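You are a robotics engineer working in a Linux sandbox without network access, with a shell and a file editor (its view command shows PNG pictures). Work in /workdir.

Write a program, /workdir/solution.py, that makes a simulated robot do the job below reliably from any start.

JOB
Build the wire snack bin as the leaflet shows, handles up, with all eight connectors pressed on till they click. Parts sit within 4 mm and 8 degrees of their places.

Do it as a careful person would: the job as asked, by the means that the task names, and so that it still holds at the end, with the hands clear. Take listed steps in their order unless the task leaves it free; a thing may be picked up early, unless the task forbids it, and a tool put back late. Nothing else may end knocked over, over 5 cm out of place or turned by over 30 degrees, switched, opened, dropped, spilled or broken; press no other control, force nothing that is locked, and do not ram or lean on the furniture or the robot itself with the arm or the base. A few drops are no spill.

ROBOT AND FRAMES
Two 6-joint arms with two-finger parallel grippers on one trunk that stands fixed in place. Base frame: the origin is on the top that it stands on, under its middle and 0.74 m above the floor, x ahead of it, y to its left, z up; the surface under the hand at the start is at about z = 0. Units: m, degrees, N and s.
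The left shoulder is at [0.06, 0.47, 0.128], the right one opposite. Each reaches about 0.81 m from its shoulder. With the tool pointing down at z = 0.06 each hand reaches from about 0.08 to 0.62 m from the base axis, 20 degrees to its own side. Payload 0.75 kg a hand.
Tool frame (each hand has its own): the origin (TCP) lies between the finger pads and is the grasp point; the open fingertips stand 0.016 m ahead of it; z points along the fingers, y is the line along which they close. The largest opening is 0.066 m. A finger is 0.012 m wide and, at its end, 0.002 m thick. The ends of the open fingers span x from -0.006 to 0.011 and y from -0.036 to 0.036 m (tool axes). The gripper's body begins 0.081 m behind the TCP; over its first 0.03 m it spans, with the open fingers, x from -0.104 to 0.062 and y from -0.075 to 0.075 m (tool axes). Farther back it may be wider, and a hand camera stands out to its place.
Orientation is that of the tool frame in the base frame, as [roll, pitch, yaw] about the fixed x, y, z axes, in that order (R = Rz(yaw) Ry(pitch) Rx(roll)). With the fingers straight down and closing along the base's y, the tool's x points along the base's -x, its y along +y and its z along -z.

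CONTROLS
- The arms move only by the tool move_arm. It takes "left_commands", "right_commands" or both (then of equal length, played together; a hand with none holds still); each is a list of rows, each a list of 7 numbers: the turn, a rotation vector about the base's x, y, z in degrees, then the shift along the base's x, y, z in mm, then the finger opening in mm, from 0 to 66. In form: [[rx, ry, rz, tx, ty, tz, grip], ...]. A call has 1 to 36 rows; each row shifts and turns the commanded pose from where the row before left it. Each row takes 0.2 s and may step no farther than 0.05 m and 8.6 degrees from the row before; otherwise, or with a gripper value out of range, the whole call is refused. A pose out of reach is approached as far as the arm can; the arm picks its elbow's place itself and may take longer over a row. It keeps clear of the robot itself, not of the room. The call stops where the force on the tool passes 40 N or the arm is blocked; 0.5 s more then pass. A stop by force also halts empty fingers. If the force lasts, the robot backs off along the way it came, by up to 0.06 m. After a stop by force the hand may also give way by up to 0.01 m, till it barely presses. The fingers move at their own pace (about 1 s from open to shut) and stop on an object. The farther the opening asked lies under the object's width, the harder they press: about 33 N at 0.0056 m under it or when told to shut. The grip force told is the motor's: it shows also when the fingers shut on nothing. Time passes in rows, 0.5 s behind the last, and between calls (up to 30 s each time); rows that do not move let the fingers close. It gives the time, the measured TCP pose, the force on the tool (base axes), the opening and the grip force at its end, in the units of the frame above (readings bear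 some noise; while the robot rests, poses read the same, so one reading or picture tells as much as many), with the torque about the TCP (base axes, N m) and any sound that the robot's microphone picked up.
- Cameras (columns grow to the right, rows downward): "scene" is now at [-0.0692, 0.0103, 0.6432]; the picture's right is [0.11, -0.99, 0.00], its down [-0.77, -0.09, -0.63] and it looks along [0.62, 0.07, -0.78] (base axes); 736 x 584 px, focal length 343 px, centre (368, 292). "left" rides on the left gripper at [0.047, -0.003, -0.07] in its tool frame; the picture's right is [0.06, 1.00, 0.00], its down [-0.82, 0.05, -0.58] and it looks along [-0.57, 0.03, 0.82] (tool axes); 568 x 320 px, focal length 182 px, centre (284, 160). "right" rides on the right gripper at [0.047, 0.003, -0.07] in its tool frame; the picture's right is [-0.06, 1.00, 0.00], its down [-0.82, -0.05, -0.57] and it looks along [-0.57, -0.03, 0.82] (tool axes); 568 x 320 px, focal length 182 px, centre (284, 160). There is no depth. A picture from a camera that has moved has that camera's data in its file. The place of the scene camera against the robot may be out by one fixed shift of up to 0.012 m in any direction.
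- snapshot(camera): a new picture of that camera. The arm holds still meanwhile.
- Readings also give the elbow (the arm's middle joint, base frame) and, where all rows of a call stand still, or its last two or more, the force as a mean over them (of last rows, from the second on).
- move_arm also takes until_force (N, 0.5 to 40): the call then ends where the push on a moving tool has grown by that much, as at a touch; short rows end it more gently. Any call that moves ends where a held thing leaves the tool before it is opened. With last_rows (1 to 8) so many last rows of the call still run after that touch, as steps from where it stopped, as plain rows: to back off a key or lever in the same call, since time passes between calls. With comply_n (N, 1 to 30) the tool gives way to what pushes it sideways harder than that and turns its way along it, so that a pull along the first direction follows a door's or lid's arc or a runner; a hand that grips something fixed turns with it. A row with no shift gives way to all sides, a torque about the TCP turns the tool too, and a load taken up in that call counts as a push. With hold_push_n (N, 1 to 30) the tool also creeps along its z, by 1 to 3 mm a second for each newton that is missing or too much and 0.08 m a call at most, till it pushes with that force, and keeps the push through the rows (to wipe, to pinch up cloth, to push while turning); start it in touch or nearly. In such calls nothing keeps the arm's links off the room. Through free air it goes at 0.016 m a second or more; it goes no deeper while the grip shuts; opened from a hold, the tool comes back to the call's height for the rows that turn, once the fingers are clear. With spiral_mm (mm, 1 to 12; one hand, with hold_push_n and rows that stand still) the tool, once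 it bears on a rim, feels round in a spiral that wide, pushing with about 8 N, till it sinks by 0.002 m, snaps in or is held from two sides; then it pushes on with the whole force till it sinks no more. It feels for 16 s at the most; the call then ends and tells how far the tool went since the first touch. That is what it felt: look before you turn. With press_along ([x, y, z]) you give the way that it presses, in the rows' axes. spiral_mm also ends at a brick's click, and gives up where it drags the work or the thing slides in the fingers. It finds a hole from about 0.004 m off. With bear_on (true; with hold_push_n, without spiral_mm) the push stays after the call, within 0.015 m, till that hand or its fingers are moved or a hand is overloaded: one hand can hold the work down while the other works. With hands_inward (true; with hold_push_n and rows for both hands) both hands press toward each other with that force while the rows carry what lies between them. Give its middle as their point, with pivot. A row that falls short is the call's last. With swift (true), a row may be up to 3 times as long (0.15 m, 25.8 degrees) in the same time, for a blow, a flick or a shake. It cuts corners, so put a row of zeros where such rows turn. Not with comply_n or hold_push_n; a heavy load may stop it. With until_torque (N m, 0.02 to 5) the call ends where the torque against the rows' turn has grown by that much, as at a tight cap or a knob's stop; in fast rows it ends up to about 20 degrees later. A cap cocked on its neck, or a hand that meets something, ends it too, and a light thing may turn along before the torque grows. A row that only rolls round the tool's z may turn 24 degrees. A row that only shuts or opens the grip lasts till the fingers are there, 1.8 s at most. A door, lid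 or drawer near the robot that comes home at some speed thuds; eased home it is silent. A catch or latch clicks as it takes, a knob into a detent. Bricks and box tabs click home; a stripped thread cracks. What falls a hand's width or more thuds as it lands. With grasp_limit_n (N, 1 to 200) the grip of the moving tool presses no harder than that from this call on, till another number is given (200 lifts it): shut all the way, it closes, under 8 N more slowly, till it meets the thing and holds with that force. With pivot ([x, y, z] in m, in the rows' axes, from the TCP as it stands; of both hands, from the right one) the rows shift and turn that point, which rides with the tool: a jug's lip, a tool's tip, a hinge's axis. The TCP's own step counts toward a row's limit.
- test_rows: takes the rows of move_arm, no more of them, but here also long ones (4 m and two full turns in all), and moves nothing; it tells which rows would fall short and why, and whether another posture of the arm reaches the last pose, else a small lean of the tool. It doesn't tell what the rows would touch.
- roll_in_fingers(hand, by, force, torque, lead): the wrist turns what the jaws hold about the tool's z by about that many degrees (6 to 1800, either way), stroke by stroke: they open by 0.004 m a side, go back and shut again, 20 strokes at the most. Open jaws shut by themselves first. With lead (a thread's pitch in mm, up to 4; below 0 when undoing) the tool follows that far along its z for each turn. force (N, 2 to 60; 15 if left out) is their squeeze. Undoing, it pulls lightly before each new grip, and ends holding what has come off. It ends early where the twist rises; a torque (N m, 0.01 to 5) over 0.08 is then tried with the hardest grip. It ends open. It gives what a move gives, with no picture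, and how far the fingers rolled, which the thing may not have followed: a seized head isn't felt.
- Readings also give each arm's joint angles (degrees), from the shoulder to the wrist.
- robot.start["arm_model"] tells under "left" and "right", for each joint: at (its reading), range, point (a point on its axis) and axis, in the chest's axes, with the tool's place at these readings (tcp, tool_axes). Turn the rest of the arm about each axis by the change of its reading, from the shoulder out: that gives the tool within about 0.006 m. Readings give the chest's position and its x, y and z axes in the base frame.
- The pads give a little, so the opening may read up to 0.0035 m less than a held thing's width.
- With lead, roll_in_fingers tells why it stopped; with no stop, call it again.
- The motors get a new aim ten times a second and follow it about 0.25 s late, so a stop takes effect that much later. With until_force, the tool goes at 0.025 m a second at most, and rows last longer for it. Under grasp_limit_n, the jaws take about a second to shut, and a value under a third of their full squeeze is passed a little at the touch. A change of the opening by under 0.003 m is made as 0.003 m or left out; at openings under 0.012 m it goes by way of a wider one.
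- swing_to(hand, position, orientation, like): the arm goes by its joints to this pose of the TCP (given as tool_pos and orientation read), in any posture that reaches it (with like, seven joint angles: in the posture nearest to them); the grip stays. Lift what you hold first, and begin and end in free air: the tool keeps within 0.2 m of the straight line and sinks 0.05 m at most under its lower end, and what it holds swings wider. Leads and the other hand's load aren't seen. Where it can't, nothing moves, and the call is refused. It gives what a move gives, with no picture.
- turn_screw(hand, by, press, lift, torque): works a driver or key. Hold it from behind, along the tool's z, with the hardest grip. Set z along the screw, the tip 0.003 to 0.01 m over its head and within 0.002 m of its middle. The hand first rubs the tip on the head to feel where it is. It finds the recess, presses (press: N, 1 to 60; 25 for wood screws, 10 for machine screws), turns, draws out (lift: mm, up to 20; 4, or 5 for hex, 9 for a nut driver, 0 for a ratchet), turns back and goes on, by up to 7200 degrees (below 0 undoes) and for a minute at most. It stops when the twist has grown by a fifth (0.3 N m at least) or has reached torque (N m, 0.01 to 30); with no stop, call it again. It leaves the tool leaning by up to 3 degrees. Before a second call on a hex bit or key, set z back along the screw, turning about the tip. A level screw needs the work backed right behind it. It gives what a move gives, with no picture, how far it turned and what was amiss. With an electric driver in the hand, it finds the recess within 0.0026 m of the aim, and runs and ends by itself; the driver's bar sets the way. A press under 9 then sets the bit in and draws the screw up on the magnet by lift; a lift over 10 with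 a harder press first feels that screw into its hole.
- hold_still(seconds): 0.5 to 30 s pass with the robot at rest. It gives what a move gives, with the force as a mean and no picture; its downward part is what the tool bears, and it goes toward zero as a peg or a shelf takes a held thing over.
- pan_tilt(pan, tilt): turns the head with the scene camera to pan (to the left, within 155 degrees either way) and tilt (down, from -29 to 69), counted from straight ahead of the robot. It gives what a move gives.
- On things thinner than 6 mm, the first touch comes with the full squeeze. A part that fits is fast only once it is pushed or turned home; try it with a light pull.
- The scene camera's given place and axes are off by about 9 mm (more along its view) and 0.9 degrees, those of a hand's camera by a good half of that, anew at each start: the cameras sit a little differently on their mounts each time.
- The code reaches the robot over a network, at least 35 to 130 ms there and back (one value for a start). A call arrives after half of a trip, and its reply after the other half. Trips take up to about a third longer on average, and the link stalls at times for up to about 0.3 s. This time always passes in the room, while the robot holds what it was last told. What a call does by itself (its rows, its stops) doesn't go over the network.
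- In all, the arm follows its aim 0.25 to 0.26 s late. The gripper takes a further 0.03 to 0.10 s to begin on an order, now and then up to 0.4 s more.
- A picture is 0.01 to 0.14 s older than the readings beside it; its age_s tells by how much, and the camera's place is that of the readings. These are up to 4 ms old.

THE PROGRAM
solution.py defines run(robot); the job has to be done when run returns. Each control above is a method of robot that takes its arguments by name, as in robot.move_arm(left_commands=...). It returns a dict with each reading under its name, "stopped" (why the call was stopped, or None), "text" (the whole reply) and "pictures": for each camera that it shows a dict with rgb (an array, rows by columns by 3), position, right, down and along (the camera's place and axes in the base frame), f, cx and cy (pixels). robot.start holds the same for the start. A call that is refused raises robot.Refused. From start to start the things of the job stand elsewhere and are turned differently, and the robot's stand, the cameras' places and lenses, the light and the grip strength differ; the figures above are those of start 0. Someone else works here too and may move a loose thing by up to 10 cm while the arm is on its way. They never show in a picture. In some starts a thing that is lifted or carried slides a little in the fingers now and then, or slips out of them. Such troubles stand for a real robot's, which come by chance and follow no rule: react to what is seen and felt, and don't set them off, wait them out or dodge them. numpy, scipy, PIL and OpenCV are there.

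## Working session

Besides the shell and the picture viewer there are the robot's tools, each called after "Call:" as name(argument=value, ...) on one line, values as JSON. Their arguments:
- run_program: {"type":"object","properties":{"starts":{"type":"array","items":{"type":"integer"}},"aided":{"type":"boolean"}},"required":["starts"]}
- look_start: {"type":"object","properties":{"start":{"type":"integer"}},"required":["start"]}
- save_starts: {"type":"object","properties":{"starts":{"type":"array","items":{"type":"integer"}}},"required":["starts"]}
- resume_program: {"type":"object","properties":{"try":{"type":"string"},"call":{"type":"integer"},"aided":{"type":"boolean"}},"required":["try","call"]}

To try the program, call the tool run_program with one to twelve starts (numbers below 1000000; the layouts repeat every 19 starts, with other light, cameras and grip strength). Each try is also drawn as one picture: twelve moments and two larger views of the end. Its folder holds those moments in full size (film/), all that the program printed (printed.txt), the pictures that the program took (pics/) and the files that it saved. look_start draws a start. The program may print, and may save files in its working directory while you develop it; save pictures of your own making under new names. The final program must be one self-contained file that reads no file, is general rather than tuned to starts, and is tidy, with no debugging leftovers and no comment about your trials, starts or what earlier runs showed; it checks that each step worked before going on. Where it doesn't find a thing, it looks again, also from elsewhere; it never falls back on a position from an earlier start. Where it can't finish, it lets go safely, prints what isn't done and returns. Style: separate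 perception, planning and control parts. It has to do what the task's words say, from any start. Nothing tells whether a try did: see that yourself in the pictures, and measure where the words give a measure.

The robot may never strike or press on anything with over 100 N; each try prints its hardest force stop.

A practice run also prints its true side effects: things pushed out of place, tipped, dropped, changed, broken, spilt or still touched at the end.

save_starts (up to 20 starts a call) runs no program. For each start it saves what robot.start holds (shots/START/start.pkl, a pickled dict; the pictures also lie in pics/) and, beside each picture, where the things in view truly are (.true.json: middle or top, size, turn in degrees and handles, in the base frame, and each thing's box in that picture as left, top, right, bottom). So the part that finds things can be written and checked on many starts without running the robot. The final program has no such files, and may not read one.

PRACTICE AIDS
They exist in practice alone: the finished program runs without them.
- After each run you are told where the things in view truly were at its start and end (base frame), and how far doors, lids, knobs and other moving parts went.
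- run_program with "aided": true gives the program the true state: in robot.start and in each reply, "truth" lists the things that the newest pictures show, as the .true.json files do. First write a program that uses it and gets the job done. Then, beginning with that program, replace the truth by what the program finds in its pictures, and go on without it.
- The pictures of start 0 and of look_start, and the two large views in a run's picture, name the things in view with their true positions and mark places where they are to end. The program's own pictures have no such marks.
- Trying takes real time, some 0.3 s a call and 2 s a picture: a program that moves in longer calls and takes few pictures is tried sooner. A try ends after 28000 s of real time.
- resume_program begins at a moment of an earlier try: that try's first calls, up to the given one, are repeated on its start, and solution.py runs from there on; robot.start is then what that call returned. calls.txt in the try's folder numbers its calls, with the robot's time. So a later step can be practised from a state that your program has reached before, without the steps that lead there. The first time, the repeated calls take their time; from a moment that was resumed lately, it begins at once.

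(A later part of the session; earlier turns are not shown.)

```bash
cd /workdir && cat src/60_control.py && cat src/25_parts.py
```

```text
# ---------------------------------------------------------------------------
# Control
# ---------------------------------------------------------------------------


class Trouble(Exception):
    """A step did not work out."""


class OutOfReach(Trouble):
    """The left arm cannot get at a seat from where the bin stands."""


class Hand:
    """Moves one arm to true poses, making up for the play that friction gives its joints."""

    PLAY = np.array([0.08, 1.15, 0.3, 0.05, 0.1, 0.05]) * DEG
    DOUBT = np.array([0.06, 0.5, 0.17, 0.15, 0.13, 0.1]) * DEG  # of a step that turns a joint back
    STIFFNESS = np.array([5.0, 6.0, 5.0, 2.3, 2.3, 1.0]) / DEG  # N m / rad
    PUSHES = (10, 0), (15, 0), (19, 0), (19, 0.7), (21, 1), (23, 1.3), (25, 1.6), (27, 1.6), (28, 1)
    WIGGLE = np.zeros((2, 20, 6))  # sideways shoves (N) all round, and twists about the vertical
    WIGGLE[0, 1:-1, 3:] = 4 * np.tile(spokes(6), (3, 1))
    WIGGLE[1, 1:-1, 2] = 3 * DEG * spokes(18)[:, 1]
    CUT_SHORT = "out of reach", "commanded pose is now the measured one"

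    def __init__(self, robot, side):
        self.robot, self.side = robot, side
        self.arm = Arm(robot.start, side)
        self.opening = WIDEST
        self.load = None  # the part in the fingers, posed in the tool frame
        self.clicked = False
        self._note(robot.start)
        self.aim = self.q.copy()
        self.slack = np.zeros(6)  # the way in which each joint was last driven
        self.tare()

    def _note(self, reply):
        self.q = self.arm.read_joints(reply)
        self.read_pose = self.arm.read_tool(reply)
        self.width = reply[self.side + "_width"]
        self.force = np.array(reply[self.side + "_ft_force"])
        self.clicked |= any(sound in str(reply.get("heard")) for sound in ("snap", "click"))

    @property
    def tool(self):
        return self.arm.tool(self.q)

    @property
    def sag(self):
        return self.aim - self.q - self.slack * self.PLAY

    @property
    def borne(self):
        """The upward force on the tool since it was last tared."""
        return self.force[2] - self.free_force

    @property
    def holds(self):
        """Whether the fingers are shut on something as thick as their load."""
        return self.opening == 0 and self.width > (0.025 if self.load.kind.slots else WIRE)

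    @property
    def balls(self):
        return hand_balls(max(self.width, self.opening), self.load)

    def send(self, aims, **options):
        """Runs the motors' aim through these joint angles; says whether nothing stopped it."""
        chain = [self.aim]
        for aim in np.clip(aims, *(self.arm.limits + [DEG, -DEG]).T):
            poses = self.arm.chain(np.linspace(chain[-1], aim, 9))[0]
            pace = 8 * gap(poses[:-1], poses[1:])
            count = 1 + int(max(norm(pace[:, :3]).max() / (7 * DEG), norm(pace[:, 3:]).max() / 0.04,
                                abs(aim - chain[-1]).max() / (6 * DEG)))
            chain.extend(np.linspace(chain[-1], aim, count + 1)[1:])
        for first in range(0, len(chain) - 1, 36):
            part = np.array(chain[first:first + 37])
            poses = self.arm.chain(part)[0]
            steps = gap(poses[:-1], poses[1:])
            rows = np.c_[steps[:, :3] / DEG, steps[:, 3:] * 1000,
                         np.full(len(steps), self.opening * 1000)]
            reply = self.robot.move_arm(**{self.side + "_commands": rows.tolist()}, **options)
            self._note(reply)
            self.aim = part[-1]
            if (reply["stopped"] or abs(self.aim - self.q).max() > 12 * DEG
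                    or any(words in reply["text"] for words in self.CUT_SHORT)):
                self.aim, self.slack = self.q.copy(), np.zeros(6)
                return False
        return True

    def follow(self, path, **options):
        """Leads the joints through these readings."""
        aims, last, sag = [], self.q, self.sag
        for q in path:
            slack = np.where(abs(q - last) > 0.01 * DEG, np.sign(q - last), self.slack)
            if (slack != self.slack).any() and abs(q - last).max() > 2 * DEG:
                aims.append(last + sag + slack * self.PLAY)
            aims.append(q + sag + slack * self.PLAY)
            last, self.slack = q, slack
        return self.send(aims, **options)

    def glide(self, target, step=0.01, **options):
        """Moves the tool along a straight line, as far as it can; says whether it got there."""
        way = gap(self.tool, target)
        count = 1 + int(max(norm(way[3:]) / step, norm(way[:3]) / (4 * DEG)))
        poses = nudged(self.tool, np.outer(np.arange(1, count + 1) / count, way))
        path, room = self.arm.joints(poses, self.q)
        reached = np.logical_and.accumulate(room >= min(-2 * DEG, room[0] - DEG))
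        return self.follow(path[reached], **options) and reached.all()

    def miss(self, target, point):
        """The turn to the target pose, and the shift that this means for a point on the tool."""
        way = gap(self.tool, target)
        return np.r_[way[:3], way[3:] + np.cross(way[:3], point - self.tool[:3, 3])]

    def nudge(self, target, point, weights):
        """One small step toward a pose; it turns a joint back only where that pays."""
        slope = weights[:, None] * self.arm.jacobian(self.q, point)
        wish = weights * self.miss(target, point) * [0.75, 0.75, 0.75, 0.75, 0.75, 1]
        doubts = (norm(slope.T) * self.DOUBT) ** 2
        best, step = np.inf, None
        for signs in product((1, -1), repeat=6):
            sizes, rest = nnls(slope * signs, wish)
            cost = rest ** 2 + doubts[(signs != self.slack) & (sizes > 0)].sum()
            if cost < best:
                best, step = cost, sizes * signs
        return self.follow([self.q + step])

    def tare(self):
        """Notes, in free air, how far the joints sag and what force is read."""
        self.free_sag, self.free_force = self.sag, self.force[2]

    def push(self, point):
        """Bears down ever harder at a point of the tool, with a growing wiggle, till it clicks.

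        Each joint is aimed past its place by as much as its share of the load takes, so that the
        tool does not swerve; what the big joints then fall short by is made up in the next step."""
        anchor, trim = self.tool, np.r_[0, self.PLAY[1], 0, 0, 0, 0]
        for force, wiggle in self.PUSHES:
            slope, last = self.arm.jacobian(self.q, point), self.clicked
            if last:
                anchor, force, wiggle = self.tool, max(force, 19), 0
            shoves, twists = wiggle * self.WIGGLE if wiggle else np.zeros((2, 1, 6))
            steps = (self.miss(anchor, point) * [1, 1, 1, 1, 1, 0] + twists) @ inv(slope).T
            loads = shoves @ slope - force * slope[5]
            if not self.send(self.q + steps + self.free_sag + loads / self.STIFFNESS + trim) or last:
                break
            felt = -self.force @ self.arm.jacobian(self.q, self.tool[:3, 3])[3:]
            trim[1:3] += 0.6 * ((loads[-1] - felt) / self.STIFFNESS)[1:3]
        self.relax()

    def relax(self):
        """Takes the strain off the joints, so that the tool stays put when it comes free."""
        self.slack = np.zeros(6)
        self.send([self.q + self.free_sag])

    def grip(self, opening):
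        self.opening = opening
        self.send([self.aim])
# ---------------------------------------------------------------------------
# The kit and the hand (each part's frame lies in the middle of its underside)
# ---------------------------------------------------------------------------

STUDS = np.array([[0.11, 0.075, 0], [-0.11, 0.075, 0], [-0.11, -0.075, 0], [0.11, -0.075, 0]])
RADIUS = 0.018  # of the connectors and of the discs under the studs
DISC_HEIGHT = 0.006
STUD_HEIGHT = 0.016
WIRE = 0.002  # radius of the panels' frames, and half the width of the slots
TRAY = (0.27, 0.21, 0.011)
TRAY_FLOOR = 0.004
LEAFLET = (0.193, 0.42, 0.265)  # its board rises from the +x edge of its plate and leans back
LEAFLET_LEAN = 30 * DEG


@dataclass(frozen=True)
class Kind:
    name: str
    length: float
    height: float
    seat: float  # how high its underside sits in the finished bin
    engaged: float  # how far above that it first meets the parts below it
    caught: float  # and how far at the most when it rests on them after it has gone in
    tight: float = -0.006  # and from where on it only goes in under a push
    slots: tuple = ()  # of a connector: the heights between which their sides run straight
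    rim: float = 0.0  # of a connector: the height of its cylinder
    handle: float = 0.0  # of a panel: how far it rises above the top edge

    @property
    def opening(self):
        return 0.048 if self.slots else 0.03

    @property
    def backed(self):
        """In the tool frame: where the hand waits and looks before it grips such a part."""
        return shift(z=-0.045 if self.slots else -0.07)

    @property
    def turns(self):
        """The turns that leave it looking the same."""
        return flat(0, 0, np.arange(0, 360, 90 if self.slots else 180) * DEG)


FOOT = Kind("foot connector", 2 * RADIUS, 0.035, DISC_HEIGHT, 0.01, 0.009, 0.0088, (0.014, 0.030), rim=0.035)
TOP = Kind("top connector", 2 * RADIUS, 0.030, 0.112, 0.023, 0.0177, 0.002, (0.005, 0.021), rim=0.0265)
LONG = Kind("long panel", 0.214, 0.115, 0.02, 0.021, 0.0045, handle=0.023)
SHORT = Kind("short panel", 0.144, 0.115, 0.02, 0.021, 0.0045)
# The leaflet's steps. Connector n sits over stud n; wall n runs from stud n to the next.
STEPS = (FOOT, (0, 1, 2, 3)), (LONG, (0, 2)), (SHORT, (1, 3)), (TOP, (0, 1, 2, 3))


def seat_of(kind, index):
    """A part's place in the frame of the floor panel. A wall's y axis points out of the bin."""
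    if kind.slots:
        return shift(*STUDS[index, :2], kind.seat)
    middle = (STUDS[index] + STUDS[(index + 1) % 4]) / 2
    return flat(*middle[:2], index * np.pi / 2, kind.seat)


@dataclass(eq=False)
class Part:
    kind: Kind
    pose: np.ndarray
    home: np.ndarray = None  # of a part in a hand: where it was taken from


WIDEST = 0.066
# Balls (x, y, z, radius) in the tool frame; a finger's y counts outward from its pad.
FINGER_BALLS = np.array([
    [-1, 1, 14, 2], [6, 1, 14, 2], [-3, 4, 4, 4], [8, 4, 4, 4], [-5, 7, -8, 7], [10, 7, -8, 7],
    [-7, 12, -24, 11], [13, 12, -24, 11], [-10, 15, -44, 14], [20, 15, -44, 14],
    [-6, 14, -64, 14], [16, 14, -64, 14]]) / 1000
BODY_BALLS = np.array(
    [[x, y, -88, 17] for x in (-6, 16) for y in (-62, -31, 0, 31, 62)]
    + [[52, 0, -82, 14], [-82, -8, -116, 26], [-82, 8, -116, 26], [-45, 0, -122, 22],
       [0, 0, -120, 36], [0, 0, -160, 40], [0, 0, -200, 45]]) / 1000


def both_fingers(rows, opening):
    """Rows (x, y, z, ...) of one finger, set at this opening and mirrored for the other."""
    one = np.array(rows, float)
    one[:, 1] += opening / 2
    other = one.copy()
    other[:, 1] *= -1
    return one, other
```

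```bash
cd /workdir && cat dev/wrap.py dev/brief.sh dev/seg.sh dev/expd.py; bash dev/brief.sh 016_start61 | cut -c1-220 | head -120
```

```text
import pickle as _pk, time as _time, traceback as _tb
np.set_printoptions(precision=2, suppress=True, linewidth=200)
def g6(A,B): return gap(A,B)/np.r_[[DEG]*3,[.001]*3]
class Spy:
    def __init__(s, robot):
        s.r=robot; s.start=robot.start; s.Refused=robot.Refused; s.n=0; s.t0=_time.time(); s.log=[]; s.limit=globals().get('LIMIT',2400)
        s.last=robot.start; s.seen={}; s.pics=0; s.sounds=[]
        _pk.dump({k:v for k,v in robot.start.items()},open('start.pkl','wb'))
    def __reduce__(s): return (_get_spy,())
    def __getattr__(s, name):
        f=getattr(s.r,name)
        def call(**kw):
            if _time.time()-s.t0>s.limit: raise SystemExit('wall clock')
            r=f(**kw); s.n+=1
            if 'left_tool_pos' in r: s.last=r
            s.pics+=name=='snapshot'; s.truth=r.get('truth',getattr(s,'truth',[]))
            extra=[l for l in r['text'].split('\n') if not l.startswith(('time','left_','right_','chest','head pan','left joints','right joints','stops so far'))]
            if extra and name!='snapshot': say('   !',s.n,' | '.join(extra)[:230])
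            s.log.append((s.n,name,kw,{k:v for k,v in r.items() if k!='pictures'}))
            return r
        return call
    def true(s,name):
        say('   TRUTH',*['%s %s y%.1f t%.1f z%s;'%(t['name'],np.round(np.array(t['centre'])*1000),t['yaw'],t['tilt'],t['foot_top_z']) for t in s.truth if name in t['name']])
    def bin(s,room):
        fl=[t for t in s.truth if 'floor' in t['name']]
        if not fl: return
        F=flat(*fl[0]['centre'][:2],fl[0]['yaw']*DEG)
        if abs(wrap(yaw_of(F)-yaw_of(room.floor)))>np.pi/2: F=F@flat(0,0,np.pi)
        o=[]
        for t in s.truth:
            p=place(inv(F),np.array([t['centre']]))[0]
            if ('connector' in t['name'] or 'wire panel' in t['name']) and 'tray' not in t['name'] and abs(p[0])<.14 and abs(p[1])<.11:
                o.append('%s[%.0f %.0f %.0f y%.0f t%.0f]'%(t['name'][0],*p*1000,wrap(t['yaw']*DEG-yaw_of(F),np.pi/2)/DEG,t['tilt']))
        say('   BIN',g6(room.floor,F)[2:5].round(1),*sorted(o))
    def held(s,h):
        fl=[t for t in s.truth if 'floor' in t['name']]; cs=[t for t in s.truth if 'connector' in t['name'] and 'tray' not in t['name']]
        if not fl or not cs: return ''
        fl=fl[0]; S=place(flat(*fl['centre'][:2],fl['yaw']*DEG),STUDS); c=min(cs,key=lambda t:norm(t['centre']-h.tool[:3,3]))
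        d=c['centre']-S[norm(S-c['centre']).argmin()]
        return '(%.0f %.0f z%.0f t%d y%d)'%(*(d*1000-[0,0,23.5 if 'foot' in c['name'] else 127]),c['tilt'],wrap((c['yaw']-fl['yaw'])*DEG,np.pi/2)/DEG)
    def note(s,tag,**kw): s.log.append((s.n,'note',tag,_pk.loads(_pk.dumps(kw))))
def _get_spy(): return SPY
def say(*a): print(*a,file=TRACE,flush=True)
def checkpoint(b,tag): _pk.dump(b,open(f'ck_{SPY.n}.pkl','wb')); say('checkpoint',tag,SPY.n)
def _as_lib():
    import sys,types
    m=types.ModuleType('lib'); m.__dict__.update(globals()); sys.modules['lib']=m
    for o in list(globals().values()):
        if getattr(o,'__module__',None)==__name__ and isinstance(o,(type,types.FunctionType)): o.__module__='lib'
    Kind.__reduce__=lambda s:[n for n in('FOOT','TOP','LONG','SHORT') if globals()[n] is s][0]
def restore(path):
    b=_pk.load(open(path,'rb')); return b
def _spy_on():
    _as_lib()
    g=globals(); m0=g['match']; v0=View.__init__
    def init(s,*a): v0(s,*a); s.index=SPY.pics; s.call=SPY.n
    View.__init__=init
    def match(views,shape,*a,**k):
        r=m0(views,shape,*a,**k)
        for v in views:
            M=carried(r.pose,shape((v.eye-r.pose[:3,3])@r.pose[:3,:3])); uv=v.project(M[:,:3])[0]
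            SPY.log.append((SPY.n,'match',v.index,dict(uv=uv[v.shows(uv)].astype('float32'),share=r.share,count=r.count,pose=r.pose,camera=v.camera,by=_tb.extract_stack(limit=2)[0].name)))
        return r
    g['match']=match
    p0=Eyes.posed
    def posed(s,v):
        r=p0(s,v); SPY.log.append((SPY.n,'view',v.index,dict(camera=v.camera,name=v.name,q={k:h.q for k,h in s.hands.items()},tool={k:h.tool for k,h in s.hands.items()},mount={k:h.arm.mount() for k,h in s.hands.items()},width={k:h.width for k,h in s.hands.items()},load={k:h.load and (h.load.kind.name,h.load.pose.copy()) for k,h in s.hands.items()},floor=s.room.floor))); return r
    Eyes.posed=posed
    def trace(cls,name):
        f=getattr(cls,name)
        def w(s,*a,**k):
            before=s.room.floor; loads={n:h.load and h.load.pose.copy() for n,h in s.hands.items()}; parts=[(p,p.pose.copy()) for p in a if isinstance(p,Part)]
            r=f(s,*a,**k); o=[]
            if name=='sight_floor' and before is not None: o=[g6(before,s.room.floor)[2:5],'cost %.0f n %d'%(s.calibration.cost,len(s.calibration.stands))]
            if 'held' in name: o=[g6(loads[n],h.load.pose) for n,h in s.hands.items() if h.load]
            o+=[g6(T,p.pose) for p,T in parts]
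            say('  ',SPY.n,name,*['%s#%d'%(v.name,v.index) for v in a if isinstance(v,View)],r if isinstance(r,(bool,np.bool_,type(None))) else '',*o); return r
        setattr(cls,name,w)
    for n in dir(Eyes):
        if n.startswith('sight_'): trace(Eyes,n)
    def step(name):
        f=getattr(Builder,name)
        def w(s,*a,**k):
            say(SPY.n,name,*[getattr(x,'name',getattr(x,'side',x)) for x in a if isinstance(x,(Kind,Hand,int,str,np.integer))],'wall %.0f cpu %.0f'%(_time.time()-SPY.t0,_time.process_time()))
            if name=='lower': Hand._watch=(a[0],a[1],a[0].load.pose)
            if name=='lower' and not np.allclose(a[1],a[2]): say('      entry',g6(a[1],a[2])[3:5])
            if name=='next_seat': checkpoint(s,'')
            try: return f(s,*a,**k)
            except Trouble as e: say('   TROUBLE in',name,e); raise
            finally:
                if name in('let_go','lift','tamp'): Hand._watch=None
                if name in('fit_connector','fit_panel','drag_floor'): SPY.bin(s.room)
        setattr(Builder,name,w)
    for n,f in list(vars(Builder).items()):
        if callable(f) and not n.startswith('_') and n not in('other','other_balls','obstacles','travel','reach','settle','look','park','watch','view_bin'): step(n)
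    p1=Hand.push
    def push(s,*a): say(SPY.n,'press'); return p1(s,*a)
    Hand.push=push
    Hand._watch=None; n0=Hand._note
    def _note(s,r):
        n0(s,r)
        if Hand._watch and Hand._watch[0] is s: say('     ',SPY.n,g6(Hand._watch[1],s.tool@Hand._watch[2]),'F',s.force,'w %.1f'%(s.width*1000),SPY.held(s))
    Hand._note=_note
_run=run
def run(robot):
    global SPY,TRACE
    TRACE=open('trace.txt','w'); SPY=Spy(robot); c0=_time.process_time(); _spy_on()
    try: _run(SPY)
    except BaseException: print(_tb.format_exc()[-900:]); say(_tb.format_exc())
    finally:
        _pk.dump(SPY.log,open('log.pkl','wb')); say('END'); print('calls',SPY.n,'pics',SPY.pics,'wall %.0f cpu %.0f'%(_time.time()-SPY.t0,_time.process_time()-c0))
#!/bin/bash
# one-screen digest of a try
grep -v '^      ' runs/$1/trace.txt | python -c "
import sys,re
out=[]
for l in sys.stdin:
    l=l.rstrip(); w=l.split()
    if not w: continue
    if 'TROUBLE' in l:
        if not out or 'TROUBLE' not in out[-1]: out.append('\n   '+l.strip()[:110]+'\n')
    elif w[0]=='!':
        out.append('<%s>'%('snap' if 'heard: snap' in l and len(l)<30 else l.strip()[2:90]))
    elif len(w)>1 and w[1].startswith('sight_'):
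        if ' False' in l: out.append('-'+w[1][6:]+(w[2] if '#' in w[2] else ''))
    elif len(w)>1 and w[1] in('fit_connector','fit_panel','drag_floor','clear_hands','right_connector','raise_panel'): out.append('\n%s %s %s:'%(w[0],w[1][:4] if w[1][:3]!='fit' else w[2],w[4] if w[1][:3]=='fit' else ''))
    elif len(w)>1 and w[1] in('line_up','tamp','straighten','find_connectors','find_panels','find_floor','put_back','take','press'): out.append(w[1])
    elif w[0]=='BIN': last=l
print(' '.join(out)); print(last if 'last' in dir() else '')
"
#!/bin/bash
# seg.sh RUN from to : trace lines between two call numbers
python - "$@" <<'Q'
import sys,re
r,a,b=sys.argv[1],int(sys.argv[2]),int(sys.argv[3]); n=0
for l in open(f'/workdir/runs/{r}/trace.txt'):
    m=re.match(r'[ !]*(\d+) ',l)
    if m: n=int(m[1])
    if a<=n<=b and 'checkpoint' not in l: print(re.sub(r' +',' ',re.sub(r'wall \d+ cpu.*','',l.rstrip()))[:int(sys.argv[4]) if len(sys.argv)>4 else 150])
Q
LIMIT=3300
find_panels find_connectors 
44 foot 0: take line_up press <snap> 
70 drag : take 
85 drag : 
85 foot 3: take line_up press <snap> 
109 foot 1: -connectorleft#30 find_connectors take line_up press <snap> 
145 foot 2: take line_up -floorleft#40 line_up -floorleft#42 press <snap> 
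184 long 0: take take line_up 
229 long 2: take take line_up -floorleft#57 
277 short 3: take take line_up 
325 drag : take 
340 short 1: take take line_up 
389 top 1: take line_up -floorleft#85 -wall press <snap> 
426 top 0: take line_up -floorleft#89 press <snap> 
461 drag : take 
476 top 2: take line_up -wall press <snap> 
511 drag : take 
526 top 3: take line_up press <snap> 
561 clea :
   BIN [ 0.5 -1.2  1.6] f[-110 75 24 y-1 t0] f[-111 -74 24 y0 t0] f[109 -75 24 y0 t0] f[110 74 24 y-1 t0] l[-1 -78 89 y0 t3] l[1 78 89 y0 t2] s[-110 1 78 y0 t0] s[110 -1 78 y0 t0] t[-109 79 127 y0 t2] t[-110 -79 127 y0 t
```

```bash
cd /workdir && grep BIN runs/016_start61/trace.txt | sed 's/f\[[^]]*\]//g' | tr -s ' ' | cut -c1-260; bash dev/seg.sh 016_start61 389 561 130 | grep -v sight_floor | head -190
```

```text
 BIN [ 0.7 -0.4 2.2] 
 BIN [ 0.3 -1.5 1.1] 
 BIN [ 0.3 -1.5 1.1] 
 BIN [ 0.2 -0.6 2.1] 
 BIN [-0.1 -2.1 1.6] 
 BIN [ 0.2 -2.7 2.2] 
 BIN [ 0.5 -1.5 1.1] l[-1 75 89 y0 t1]
 BIN [-0. -1.3 0.9] l[-1 76 89 y0 t0] l[0 -75 89 y0 t0]
 BIN [ 0. -0.9 1. ] l[-1 75 89 y0 t0] l[0 -75 89 y0 t0] s[110 0 78 y0 t0]
 BIN [ 0.4 -0.5 0.5] l[-0 75 89 y0 t0] l[1 -74 89 y0 t0] s[111 1 78 y0 t1]
 BIN [ 0.4 -0.6 0.9] l[-0 75 89 y0 t0] l[1 -74 89 y0 t0] s[-110 -0 78 y0 t0] s[110 1 78 y0 t0]
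 BIN [ 0.4 -0.6 -0.2] l[1 75 89 y0 t0] l[2 -75 89 y1 t0] s[-110 -1 78 y0 t0] s[110 2 78 y0 t0] t[-110 74 127 y0 t0]
 BIN [-0.2 -0.9 0.9] l[-0 75 89 y0 t0] l[2 -75 89 y1 t0] s[-110 -1 78 y0 t0] s[110 2 78 y0 t0] t[-110 74 127 y0 t0] t[109 76 127 y-2 t0]
 BIN [ 0.2 -0.8 1.4] l[-0 75 89 y0 t0] l[0 -75 89 y0 t0] s[-110 1 78 y0 t0] s[109 0 78 y0 t0] t[-111 75 127 y0 t0] t[109 76 127 y-2 t0]
 BIN [ 0.2 -0.9 1.3] l[-1 -75 89 y0 t0] l[-2 74 89 y0 t0] s[-110 1 78 y0 t0] s[109 0 78 y0 t0] t[-111 -76 127 y0 t0] t[-111 75 127 y0 t0] t[109 75 127 y-2 t0]
 BIN [ 0.5 -1.4 0.6] l[-1 -75 89 y-1 t0] l[1 78 89 y0 t2] s[-110 1 78 y-1 t0] s[110 -2 78 y-1 t0] t[-109 79 127 y0 t2] t[-111 -73 127 y-1 t0] t[110 78 127 y-2 t2]
 BIN [ 0.5 -1.2 1.6] l[-1 -78 89 y0 t3] l[1 78 89 y0 t2] s[-110 1 78 y0 t0] s[110 -1 78 y0 t0] t[-109 79 127 y0 t2] t[-110 -79 127 y0 t3] t[110 -80 127 y0 t3] t[110 78 127 y-2 t2]
389 fit_connector top connector 1 
389 fetch_connector top connector 
 391 sight_connector left#82 True [-0.17 -0.08 -1.5 -0.21 0.19 -0.03]
391 take left 
396 lift left 
397 bring_in 1 
397 line_up 1 
 402 sight_held_connector left#85 True [-0.11 0.4 -0.87 1.18 -0.24 -0.52]
 402 sight_wall True [ 0.05 -0.6 0.45 0.74 0.09 0.35]
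 402 sight_wall False [0. 0. 0. 0. 0. 0.]
402 lower left 
 entry [-1.47 0.56]
 403 [-0.29 -0.15 0. -0.87 0.31 34.26] F [ 4.3 -5. 1.2] w 34.6 (-3 2 z34 t1 y0)
 404 [-0.34 -0.16 -0.02 -1.09 1.02 31.68] F [ 4.1 -4.8 1.3] w 34.6 (-3 3 z31 t1 y0)
 405 [-0.28 -0.16 0.06 -1.77 1.91 26.23] F [ 5.5 -5.4 0.3] w 34.6 (-4 4 z26 t1 y0)
 406 [-0.57 -0.33 0.08 -0.84 1.18 26.59] F [ 3. -3.6 -0.4] w 34.6 (-3 3 z26 t1 y0)
 407 [-0.89 -0.57 0.15 -0.15 0.31 25.43] F [ 3. -3.2 1. ] w 34.6 (-2 2 z25 t1 y0)
 408 [-0.81 -0.11 0.07 -2.09 0.65 21.75] F [ 3.6 -3.7 1.5] w 34.6 (-4 2 z21 t1 y0)
 409 [-0.96 -0.02 0.36 -1.92 0.64 19.24] F [ 3.2 -3. 0.9] w 34.6 (-4 2 z19 t1 y0)
 410 [-0.96 -0.14 0.34 -1.77 1.21 14.3 ] F [ 3.2 -3.1 1.1] w 34.6 (-4 3 z14 t1 y0)
 411 [-1.17 -0.43 0.38 -0.79 0.53 12.42] F [ 3.2 -4. 0.1] w 34.6 (-3 2 z12 t2 y0)
 412 [-1.26 -0.62 0.4 -0.46 0.69 7.51] F [ 2.6 -2.9 0.8] w 34.6 (-2 2 z7 t2 y0)
 413 [-1.3 -0.73 0.71 -0.05 0.77 3.27] F [ 3.6 -4. 0.1] w 34.6 (-2 3 z3 t2 y0)
 414 [-1.5 -0.84 0.88 0.19 0.44 1.69] F [ 3.4 -3.3 4.9] w 34.6 (-2 2 z1 t2 y0)
414 press
 415 [-1.35 -0.66 0.44 -0.65 1.54 1.6 ] F [-0.3 0.4 7.8] w 34.6 (-2 3 z1 t2 y0)
 416 [-1.38 -0.51 0.5 -0.62 1.56 1.17] F [-1. 1.4 13.1] w 34.6 (-3 3 z1 t2 y0)
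 417 [-1.64 -0.25 0.52 -1.41 0.78 0.89] F [ 1.8 -0.8 18.8] w 34.6 (-3 3 z1 t2 y0)
 ! 418 heard: snap
 418 [-1.35 -0.03 0.09 -1.02 2.19 -1.24] F [-0.2 1.3 17.9] w 34.6 (-3 4 z0 t2 y0)
 419 [-1.7 0.2 0.04 -1.08 1.91 -1.32] F [ 1.5 -2.1 21.3] w 34.6 (-3 4 z0 t2 y0)
 420 [-1.59 0.45 -0.18 -1.07 3.11 -0.13] F [-2. 0.8 -3.3] w 34.6 (-3 5 z1 t2 y0)
420 square 
 421 [-1.66 0.38 -0.16 -0.65 2.89 0.41] F [-3.2 4. -3.2] w 34.6 (-2 5 z1 t3 y0)
 422 [-1.94 0.19 0.36 0.34 1.17 1.74] F [-3.3 5.2 -1.5] w 34.6 (-1 3 z3 t2 y0)
 423 [-2.06 0.09 0.48 0.74 0.56 1.89] F [-2.8 3.7 -0.2] w 34.6 (-1 4 z3 t2 y0)
423 let_go left 
 424 [-2.61 -0.54 0.78 3.32 -1.64 2.28] F [ 1.8 -0.8 2. ] w 47.5 (0 -0 z0 t0 y0)
 425 [-2.58 -0.16 0.15 5.12 11.42 39.39] F [ 0.2 0. -2.3] w 47.5 (0 -0 z0 t0 y0)
 BIN [ 0.4 -0.6 -0.2] f[-109 -76 24 y0 t0] f[-110 74 24 y-1 t0] f[109 76 24 y0 t0] f[111 -74 24 y1 t0] l[1 75 89 y0 t0] l[2 -75 89
425 next_seat 
426 fit_connector top connector 0 
426 fetch_connector top connector 
 428 sight_connector left#86 True [-0.12 -0.01 -0.16 -0.04 0.44 -0.18]
428 take left 
433 lift left 
434 bring_in 0 
434 line_up 0 
 439 sight_held_connector left#89 True [-0.8 0.81 -1.22 0.2 -0.05 -0.25]
 439 sight_wall True [ 0.74 -0.23 0. 2.21 -0.3 -1.15]
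 439 sight_wall True [-0.31 -0.17 -0.84 2.12 0.65 -1.23]
439 lower left 
 entry [ 0.84 -0.07]
 440 [ 0.13 0.41 0.21 -0.97 0.94 31.07] F [ 6.6 -3.9 1. ] w 34.6 (-2 2 z31 t0 y0)
 441 [-0.05 0.1 0.13 -0.23 1. 32.29] F [ 4.7 -4. 0.7] w 34.6 (-1 2 z32 t1 y0)
 442 [-0.57 -0.61 -0.21 1.98 -0.94 34.05] F [ 4.4 -2.8 1.5] w 34.6 (1 1 z34 t1 y0)
 443 [-0.55 -0.52 -0.34 2.03 -0.52 32.25] F [ 4.4 -3.4 1.6] w 34.6 (1 1 z32 t1 y0)
 444 [-0.43 -0.37 -0.35 1.4 -0.1 30.8 ] F [ 4.3 -3.5 0.8] w 34.6 (0 1 z31 t1 y0)
 445 [-0.43 -0.14 0.04 0.8 0.59 27.43] F [ 4. -2.1 -1. ] w 34.6 (0 2 z27 t1 y0)
 446 [-0.44 -0.16 -0.15 0.7 0.21 27.15] F [ 3.3 -1.7 0.6] w 34.6 (0 2 z27 t1 y0)
 447 [-0.53 -0.37 -0.31 1.45 -0.12 24.16] F [ 3.8 -1.9 1. ] w 34.6 (0 1 z24 t1 y0)
 448 [-0.43 -0.18 -0.41 0.63 -0. 18.06] F [ 4.2 -2.2 0.5] w 34.6 (0 2 z18 t1 y-1)
 449 [-0.47 -0.24 -0.52 0.42 -0.12 14.16] F [ 4.7 -2.3 1.4] w 34.6 (-1 1 z14 t1 y-1)
 450 [-0.41 -0.08 -0.53 -0.3 0.19 9.36] F [ 5. -2.2 0.9] w 34.6 (-1 2 z9 t1 y-1)
 451 [-0.5 -0.07 -0.45 -0.5 0.24 4.94] F [ 4.2 -3.3 1.3] w 34.6 (-1 2 z5 t1 y-1)
 452 [-0.53 -0.24 -0.5 -0.23 0.15 3.58] F [ 2.7 -2.7 0.8] w 34.6 (-1 2 z3 t1 y-1)
 453 [-0.83 -0.62 -0.56 0.21 -0.38 1.58] F [ 4.3 -2. 5.3] w 34.6 (-1 1 z1 t2 y-1)
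453 press
 454 [-0.72 -0.82 -0.59 0.74 0.18 0.98] F [-1.1 0.8 11.8] w 34.6 (0 2 z1 t2 y-1)
 455 [-0.65 -0.85 -0.6 0.77 0.31 0.91] F [-1.9 0.7 13.8] w 34.6 (0 2 z1 t2 y-1)
 ! 456 heard: snap
 456 [-0.75 -0.7 -0.45 0.1 0.39 0.14] F [ 3.2 -1.1 23. ] w 34.6 (-1 2 z0 t1 y0)
 457 [-0.75 -0.7 -0.45 0.12 0.44 0.13] F [-1.3 0.7 18.8] w 34.6 (-1 2 z0 t1 y0)
 458 [-0.77 -0.89 -0.49 0.67 0.14 0.29] F [-0.8 0.6 1.7] w 34.6 (-1 2 z0 t1 y0)
458 square 
458 let_go left 
 459 [-0.85 -1.13 -0.53 1.39 -0.23 0.42] F [ 2. -1.5 0.8] w 47.5 (-1 1 z0 t0 y-1)
 460 [ -0.63 -0.65 -0.48 -18.35 6.3 33.23] F [ 4.8 -3.3 0.7] w 47.5 (-1 1 z0 t0 y-1)
 BIN [-0.2 -0.9 0.9] f[-109 -76 24 y0 t0] f[-110 74 24 y-1 t0] f[109 76 24 y0 t1] f[111 -74 24 y1 t0] l[-0 75 89 y0 t0] l[2 -75 89
460 next_seat 
461 drag_floor 
463 take left 
472 let_go left 
 BIN [ 0.2 -0.8 1.4] f[-110 -75 24 y0 t0] f[-110 75 24 y-1 t0] f[110 -75 24 y0 t0] f[110 75 24 y0 t0] l[-0 75 89 y0 t0] l[0 -75 89
476 fit_connector top connector 2 
476 fetch_connector top connector 
 478 sight_connector left#93 True [-0.26 0.08 -1.32 -0.35 0.43 0.08]
478 take left 
483 lift left 
484 bring_in 2 
484 line_up 2 
 489 sight_held_connector left#96 True [ 0.2 0.65 0.3 -0.42 -0.29 0.46]
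 489 sight_wall False [0. 0. 0. 0. 0. 0.]
 489 sight_wall True [ -0.88 1.36 -1.12 -1.17 0.26 -13.28]
489 lower left 
 entry [ 0.25 -0.31]
 490 [ 0.41 0.15 -0.05 -0.98 -0.38 30.39] F [ 3.9 -7.1 2. ] w 34.9 (-2 0 z30 t0 y0)
 491 [ 0.53 0.34 0.03 -0.44 1.3 30.38] F [-0.1 0.2 -2.3] w 34.9 (-1 1 z30 t0 y0)
 492 [-0.2 -0.08 -0.06 0.83 -0.75 28.77] F [ 3.5 -7.1 1.8] w 34.9 (0 -1 z29 t1 y0)
 493 [-0.1 0.01 -0.08 0.53 -0.04 24.55] F [ 4.2 -6.5 1.5] w 34.9 (0 0 z24 t1 y0)
 494 [-0.16 -0.05 -0.14 0.66 -0.37 20.58] F [ 4.2 -6.9 1.8] w 34.9 (0 0 z20 t1 y0)
 495 [-0.17 -0.05 -0.15 0.68 -0.39 20.14] F [ 0.6 -1.3 -1.2] w 34.9 (0 0 z20 t1 y0)
 496 [-0.43 -0.23 -0.16 1.39 -1.27 20.26] F [ 3.3 -5.5 1. ] w 34.9 (0 -1 z20 t1 y0)
 497 [-0.22 -0.05 -0.19 0.43 -0.63 18.14] F [ 3. -4.4 0.9] w 34.9 (0 -1 z18 t1 y0)
 498 [ 0.15 0.19 -0.25 -0.34 0.61 9.56] F [ 3.7 -5.7 0.3] w 34.9 (-1 1 z9 t1 y0)
 499 [ 0.21 0.23 -0.27 -0.43 1.13 4.31] F [ 3.8 -6.2 1.3] w 34.9 (-1 1 z4 t1 y0)
 500 [-0.23 0.06 -0.04 0.12 0.41 1.72] F [ 4. -5.7 1.3] w 34.9 (-1 0 z1 t1 y0)
500 press
 501 [-0.54 0.08 0. 0.11 0.6 1.37] F [ 2.5 -3.1 14.5] w 34.9 (-1 1 z1 t1 y0)
 502 [-0.29 0.24 0.02 -0.63 1.66 1.14] F [-0.5 -0.5 8.1] w 34.9 (-2 2 z1 t1 y0)
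 503 [-0.22 0.25 -0.11 -1.06 1.45 1.16] F [-2.5 0.7 15.9] w 34.9 (-2 1 z1 t1 y0)
 ! 504 heard: snap
 504 [-0.3 0.41 -0.85 -1.38 0.83 -0.21] F [ 0. 0. 15.5] w 34.9 (-2 1 z0 t1 y0)
 505 [-0.54 0.31 -0.97 -1.54 0.99 -0.51] F [ 1.7 -4.3 22.4] w 34.9 (-2 1 z0 t1 y0)
 506 [-0.63 0.34 -1.01 -1.42 0.68 -0.24] F [ 1.5 -0.5 0.7] w 34.9 (-2 1 z0 t1 y0)
506 square 
 507 [-0.66 0.36 -0.91 -1.36 0.69 -0.17] F [-0.1 -0.9 -0.4] w 34.9 (-2 1 z0 t1 y0)
 508 [-1.07 0.12 -0.83 -0.31 -0.66 -0.13] F [ 1.7 -2.3 0.1] w 34.9 (-1 0 z0 t1 y0)
508 let_go left 
 509 [-1.21 0.01 -1.13 -0.26 -1.48 0.1 ] F [-0.3 -0.1 -0.5] w 47.9 (-1 -1 z0 t0 y0)
 510 [-0.96 0.2 -0.89 -9.67 12.66 42.13] F [ 0.4 0. -1.9] w 47.9 (-1 -1 z0 t0 y0)
 BIN [ 0.2 -0.9 1.3] f[-110 -75 24 y0 t0] f[-110 75 24 y-1 t0] f[110 -75 24 y0 t0] f[110 75 24 y0 t0] l[-1 -75 89 y0 t0] l[-2 74 8
510 next_seat 
511 drag_floor 
513 take left 
522 let_go left 
 BIN [ 0.5 -1.4 0.6] f[-109 75 24 y-1 t0] f[-110 -74 24 y0 t0] f[110 -75 24 y0 t0] f[111 74 24 y-1 t0] l[-1 -75 89 y-1 t0] l[1 78 
526 fit_connector top connector 3 
526 fetch_connector top connector 
 528 sight_connector left#100 True [-0.32 -0. -1. 0.08 1.02 0.39]
528 take left 
533 lift left 
534 bring_in 3 
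534 line_up 3 
 539 sight_held_connector left#103 True [-0.32 0.38 -0.62 1.03 -0.31 -0.18]
 539 sight_wall True [-0.06 -0.65 0.23 1.08 -1.87 -0.58]
 539 sight_wall True [-0.35 0.19 -0.48 -0.48 0.29 0.33]
539 lower left 
 entry [0.05 0.56]
 540 [-0.03 0.04 0.35 -2.48 -0.26 33.75] F [ 0.9 -0.7 0.8] w 34.9 (-2 -0 z33 t0 y0)
 541 [ 0.07 -0.52 -0.22 -0.51 0.07 31.66] F [ 0.5 -1.3 1.1] w 34.9 (0 -0 z31 t1 y0)
 542 [ 0.04 0.1 -0.18 0.64 1.24 25.67] F [-3.6 2.1 0.4] w 34.9 (1 1 z25 t0 y0)
 543 [-0.1 -0.06 -0.19 1.62 0.86 24.19] F [ 1.2 -0.5 1.5] w 34.9 (2 1 z24 t1 y0)
 544 [-0.15 0.27 -0.18 1.1 0.31 21.74] F [-1.9 1.2 -0.3] w 34.9 (2 -0 z21 t1 y0)
 545 [-0.08 0.58 -0.11 0.09 0.64 17.04] F [ 0.9 -1.3 1.7] w 34.9 (1 1 z17 t1 y0)
 546 [-0.17 0.55 -0.06 0.33 0.45 13.38] F [0.9 0.3 1. ] w 34.9 (1 1 z13 t1 y0)
 547 [-0.05 0.68 -0.57 -0.86 0.42 8.61] F [ 1.5 -0.8 1.7] w 34.9 (0 1 z8 t1 y0)
 548 [-0.13 0.35 -0.45 0.31 0.22 5.66] F [ 0.8 -0.3 2.2] w 34.9 (1 -0 z5 t1 y0)
 549 [-0.16 0.15 -0.45 0.78 0.27 1.58] F [ 2.9 -1.8 6.2] w 34.9 (1 -1 z1 t1 y0)
549 press
 550 [-0.14 0.17 -0.47 0.73 0.34 1.36] F [-1.9 0.2 11.6] w 34.9 (1 -0 z1 t1 y0)
 551 [-0.21 0.07 -0.42 0.95 0.28 1.42] F [ 2.6 -0.2 15.5] w 34.9 (1 -1 z1 t1 y0)
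 552 [-0.16 0.15 -0.43 0.65 0.48 1.3 ] F [ 3.1 -1.1 18.1] w 34.9 (1 -0 z1 t1 y0)
 553 [-0.02 0.57 -0.47 0.36 0.98 0.96] F [-1.4 0.7 19.7] w 34.9 (1 -0 z1 t1 y0)
 ! 554 heard: snap
 554 [ 0.26 0.33 -1.66 0.86 1.03 -1.23] F [ 3.1 -1.5 20.4] w 34.9 (1 -0 z0 t1 y0)
 555 [ 0.21 0.34 -1.72 0.48 1.07 -1.27] F [ 1.8 -0.5 23.2] w 34.9 (1 -0 z0 t1 y0)
 556 [ 0.28 0.27 -1.81 0.92 0.94 1.22] F [-5.9 2.7 -1.9] w 34.9 (1 -0 z2 t1 y0)
556 square 
 557 [ 0.07 0.08 -1.98 1.44 0.06 2.84] F [-0.6 -0.3 -0.2] w 34.9 (2 -1 z4 t1 y0)
 558 [ 0.08 0.12 -1.97 1.29 0.06 2.1 ] F [ 0.4 0.1 -0.6] w 34.9 (2 -1 z3 t1 y0)
 559 [ 0.09 0.14 -1.97 1.24 0.05 1.95] F [ 2.4 -0.9 -0.2] w 34.9 (2 -1 z3 t1 y0)
559 let_go left 
 560 [ 0.13 0.21 -1.99 0.85 0.18 1.75] F [ 0.8 -0.2 0. ] w 47.9 (5 -1 z0 t3 y0)
 561 [ 0.24 0.85 -2.15 -14.8 13.32 37.22] F [ 5.3 -3.5 0.4] w 47.9 (5 -1 z0 t3 y0)
 BIN [ 0.5 -1.2 1.6] f[-110 75 24 y-1 t0] f[-111 -74 24 y0 t0] f[109 -75 24 y0 t0] f[110 74 24 y-1 t0] l[-1 -78 89 y0 t3] l[1 78 8
561 clear_hands 
END
```

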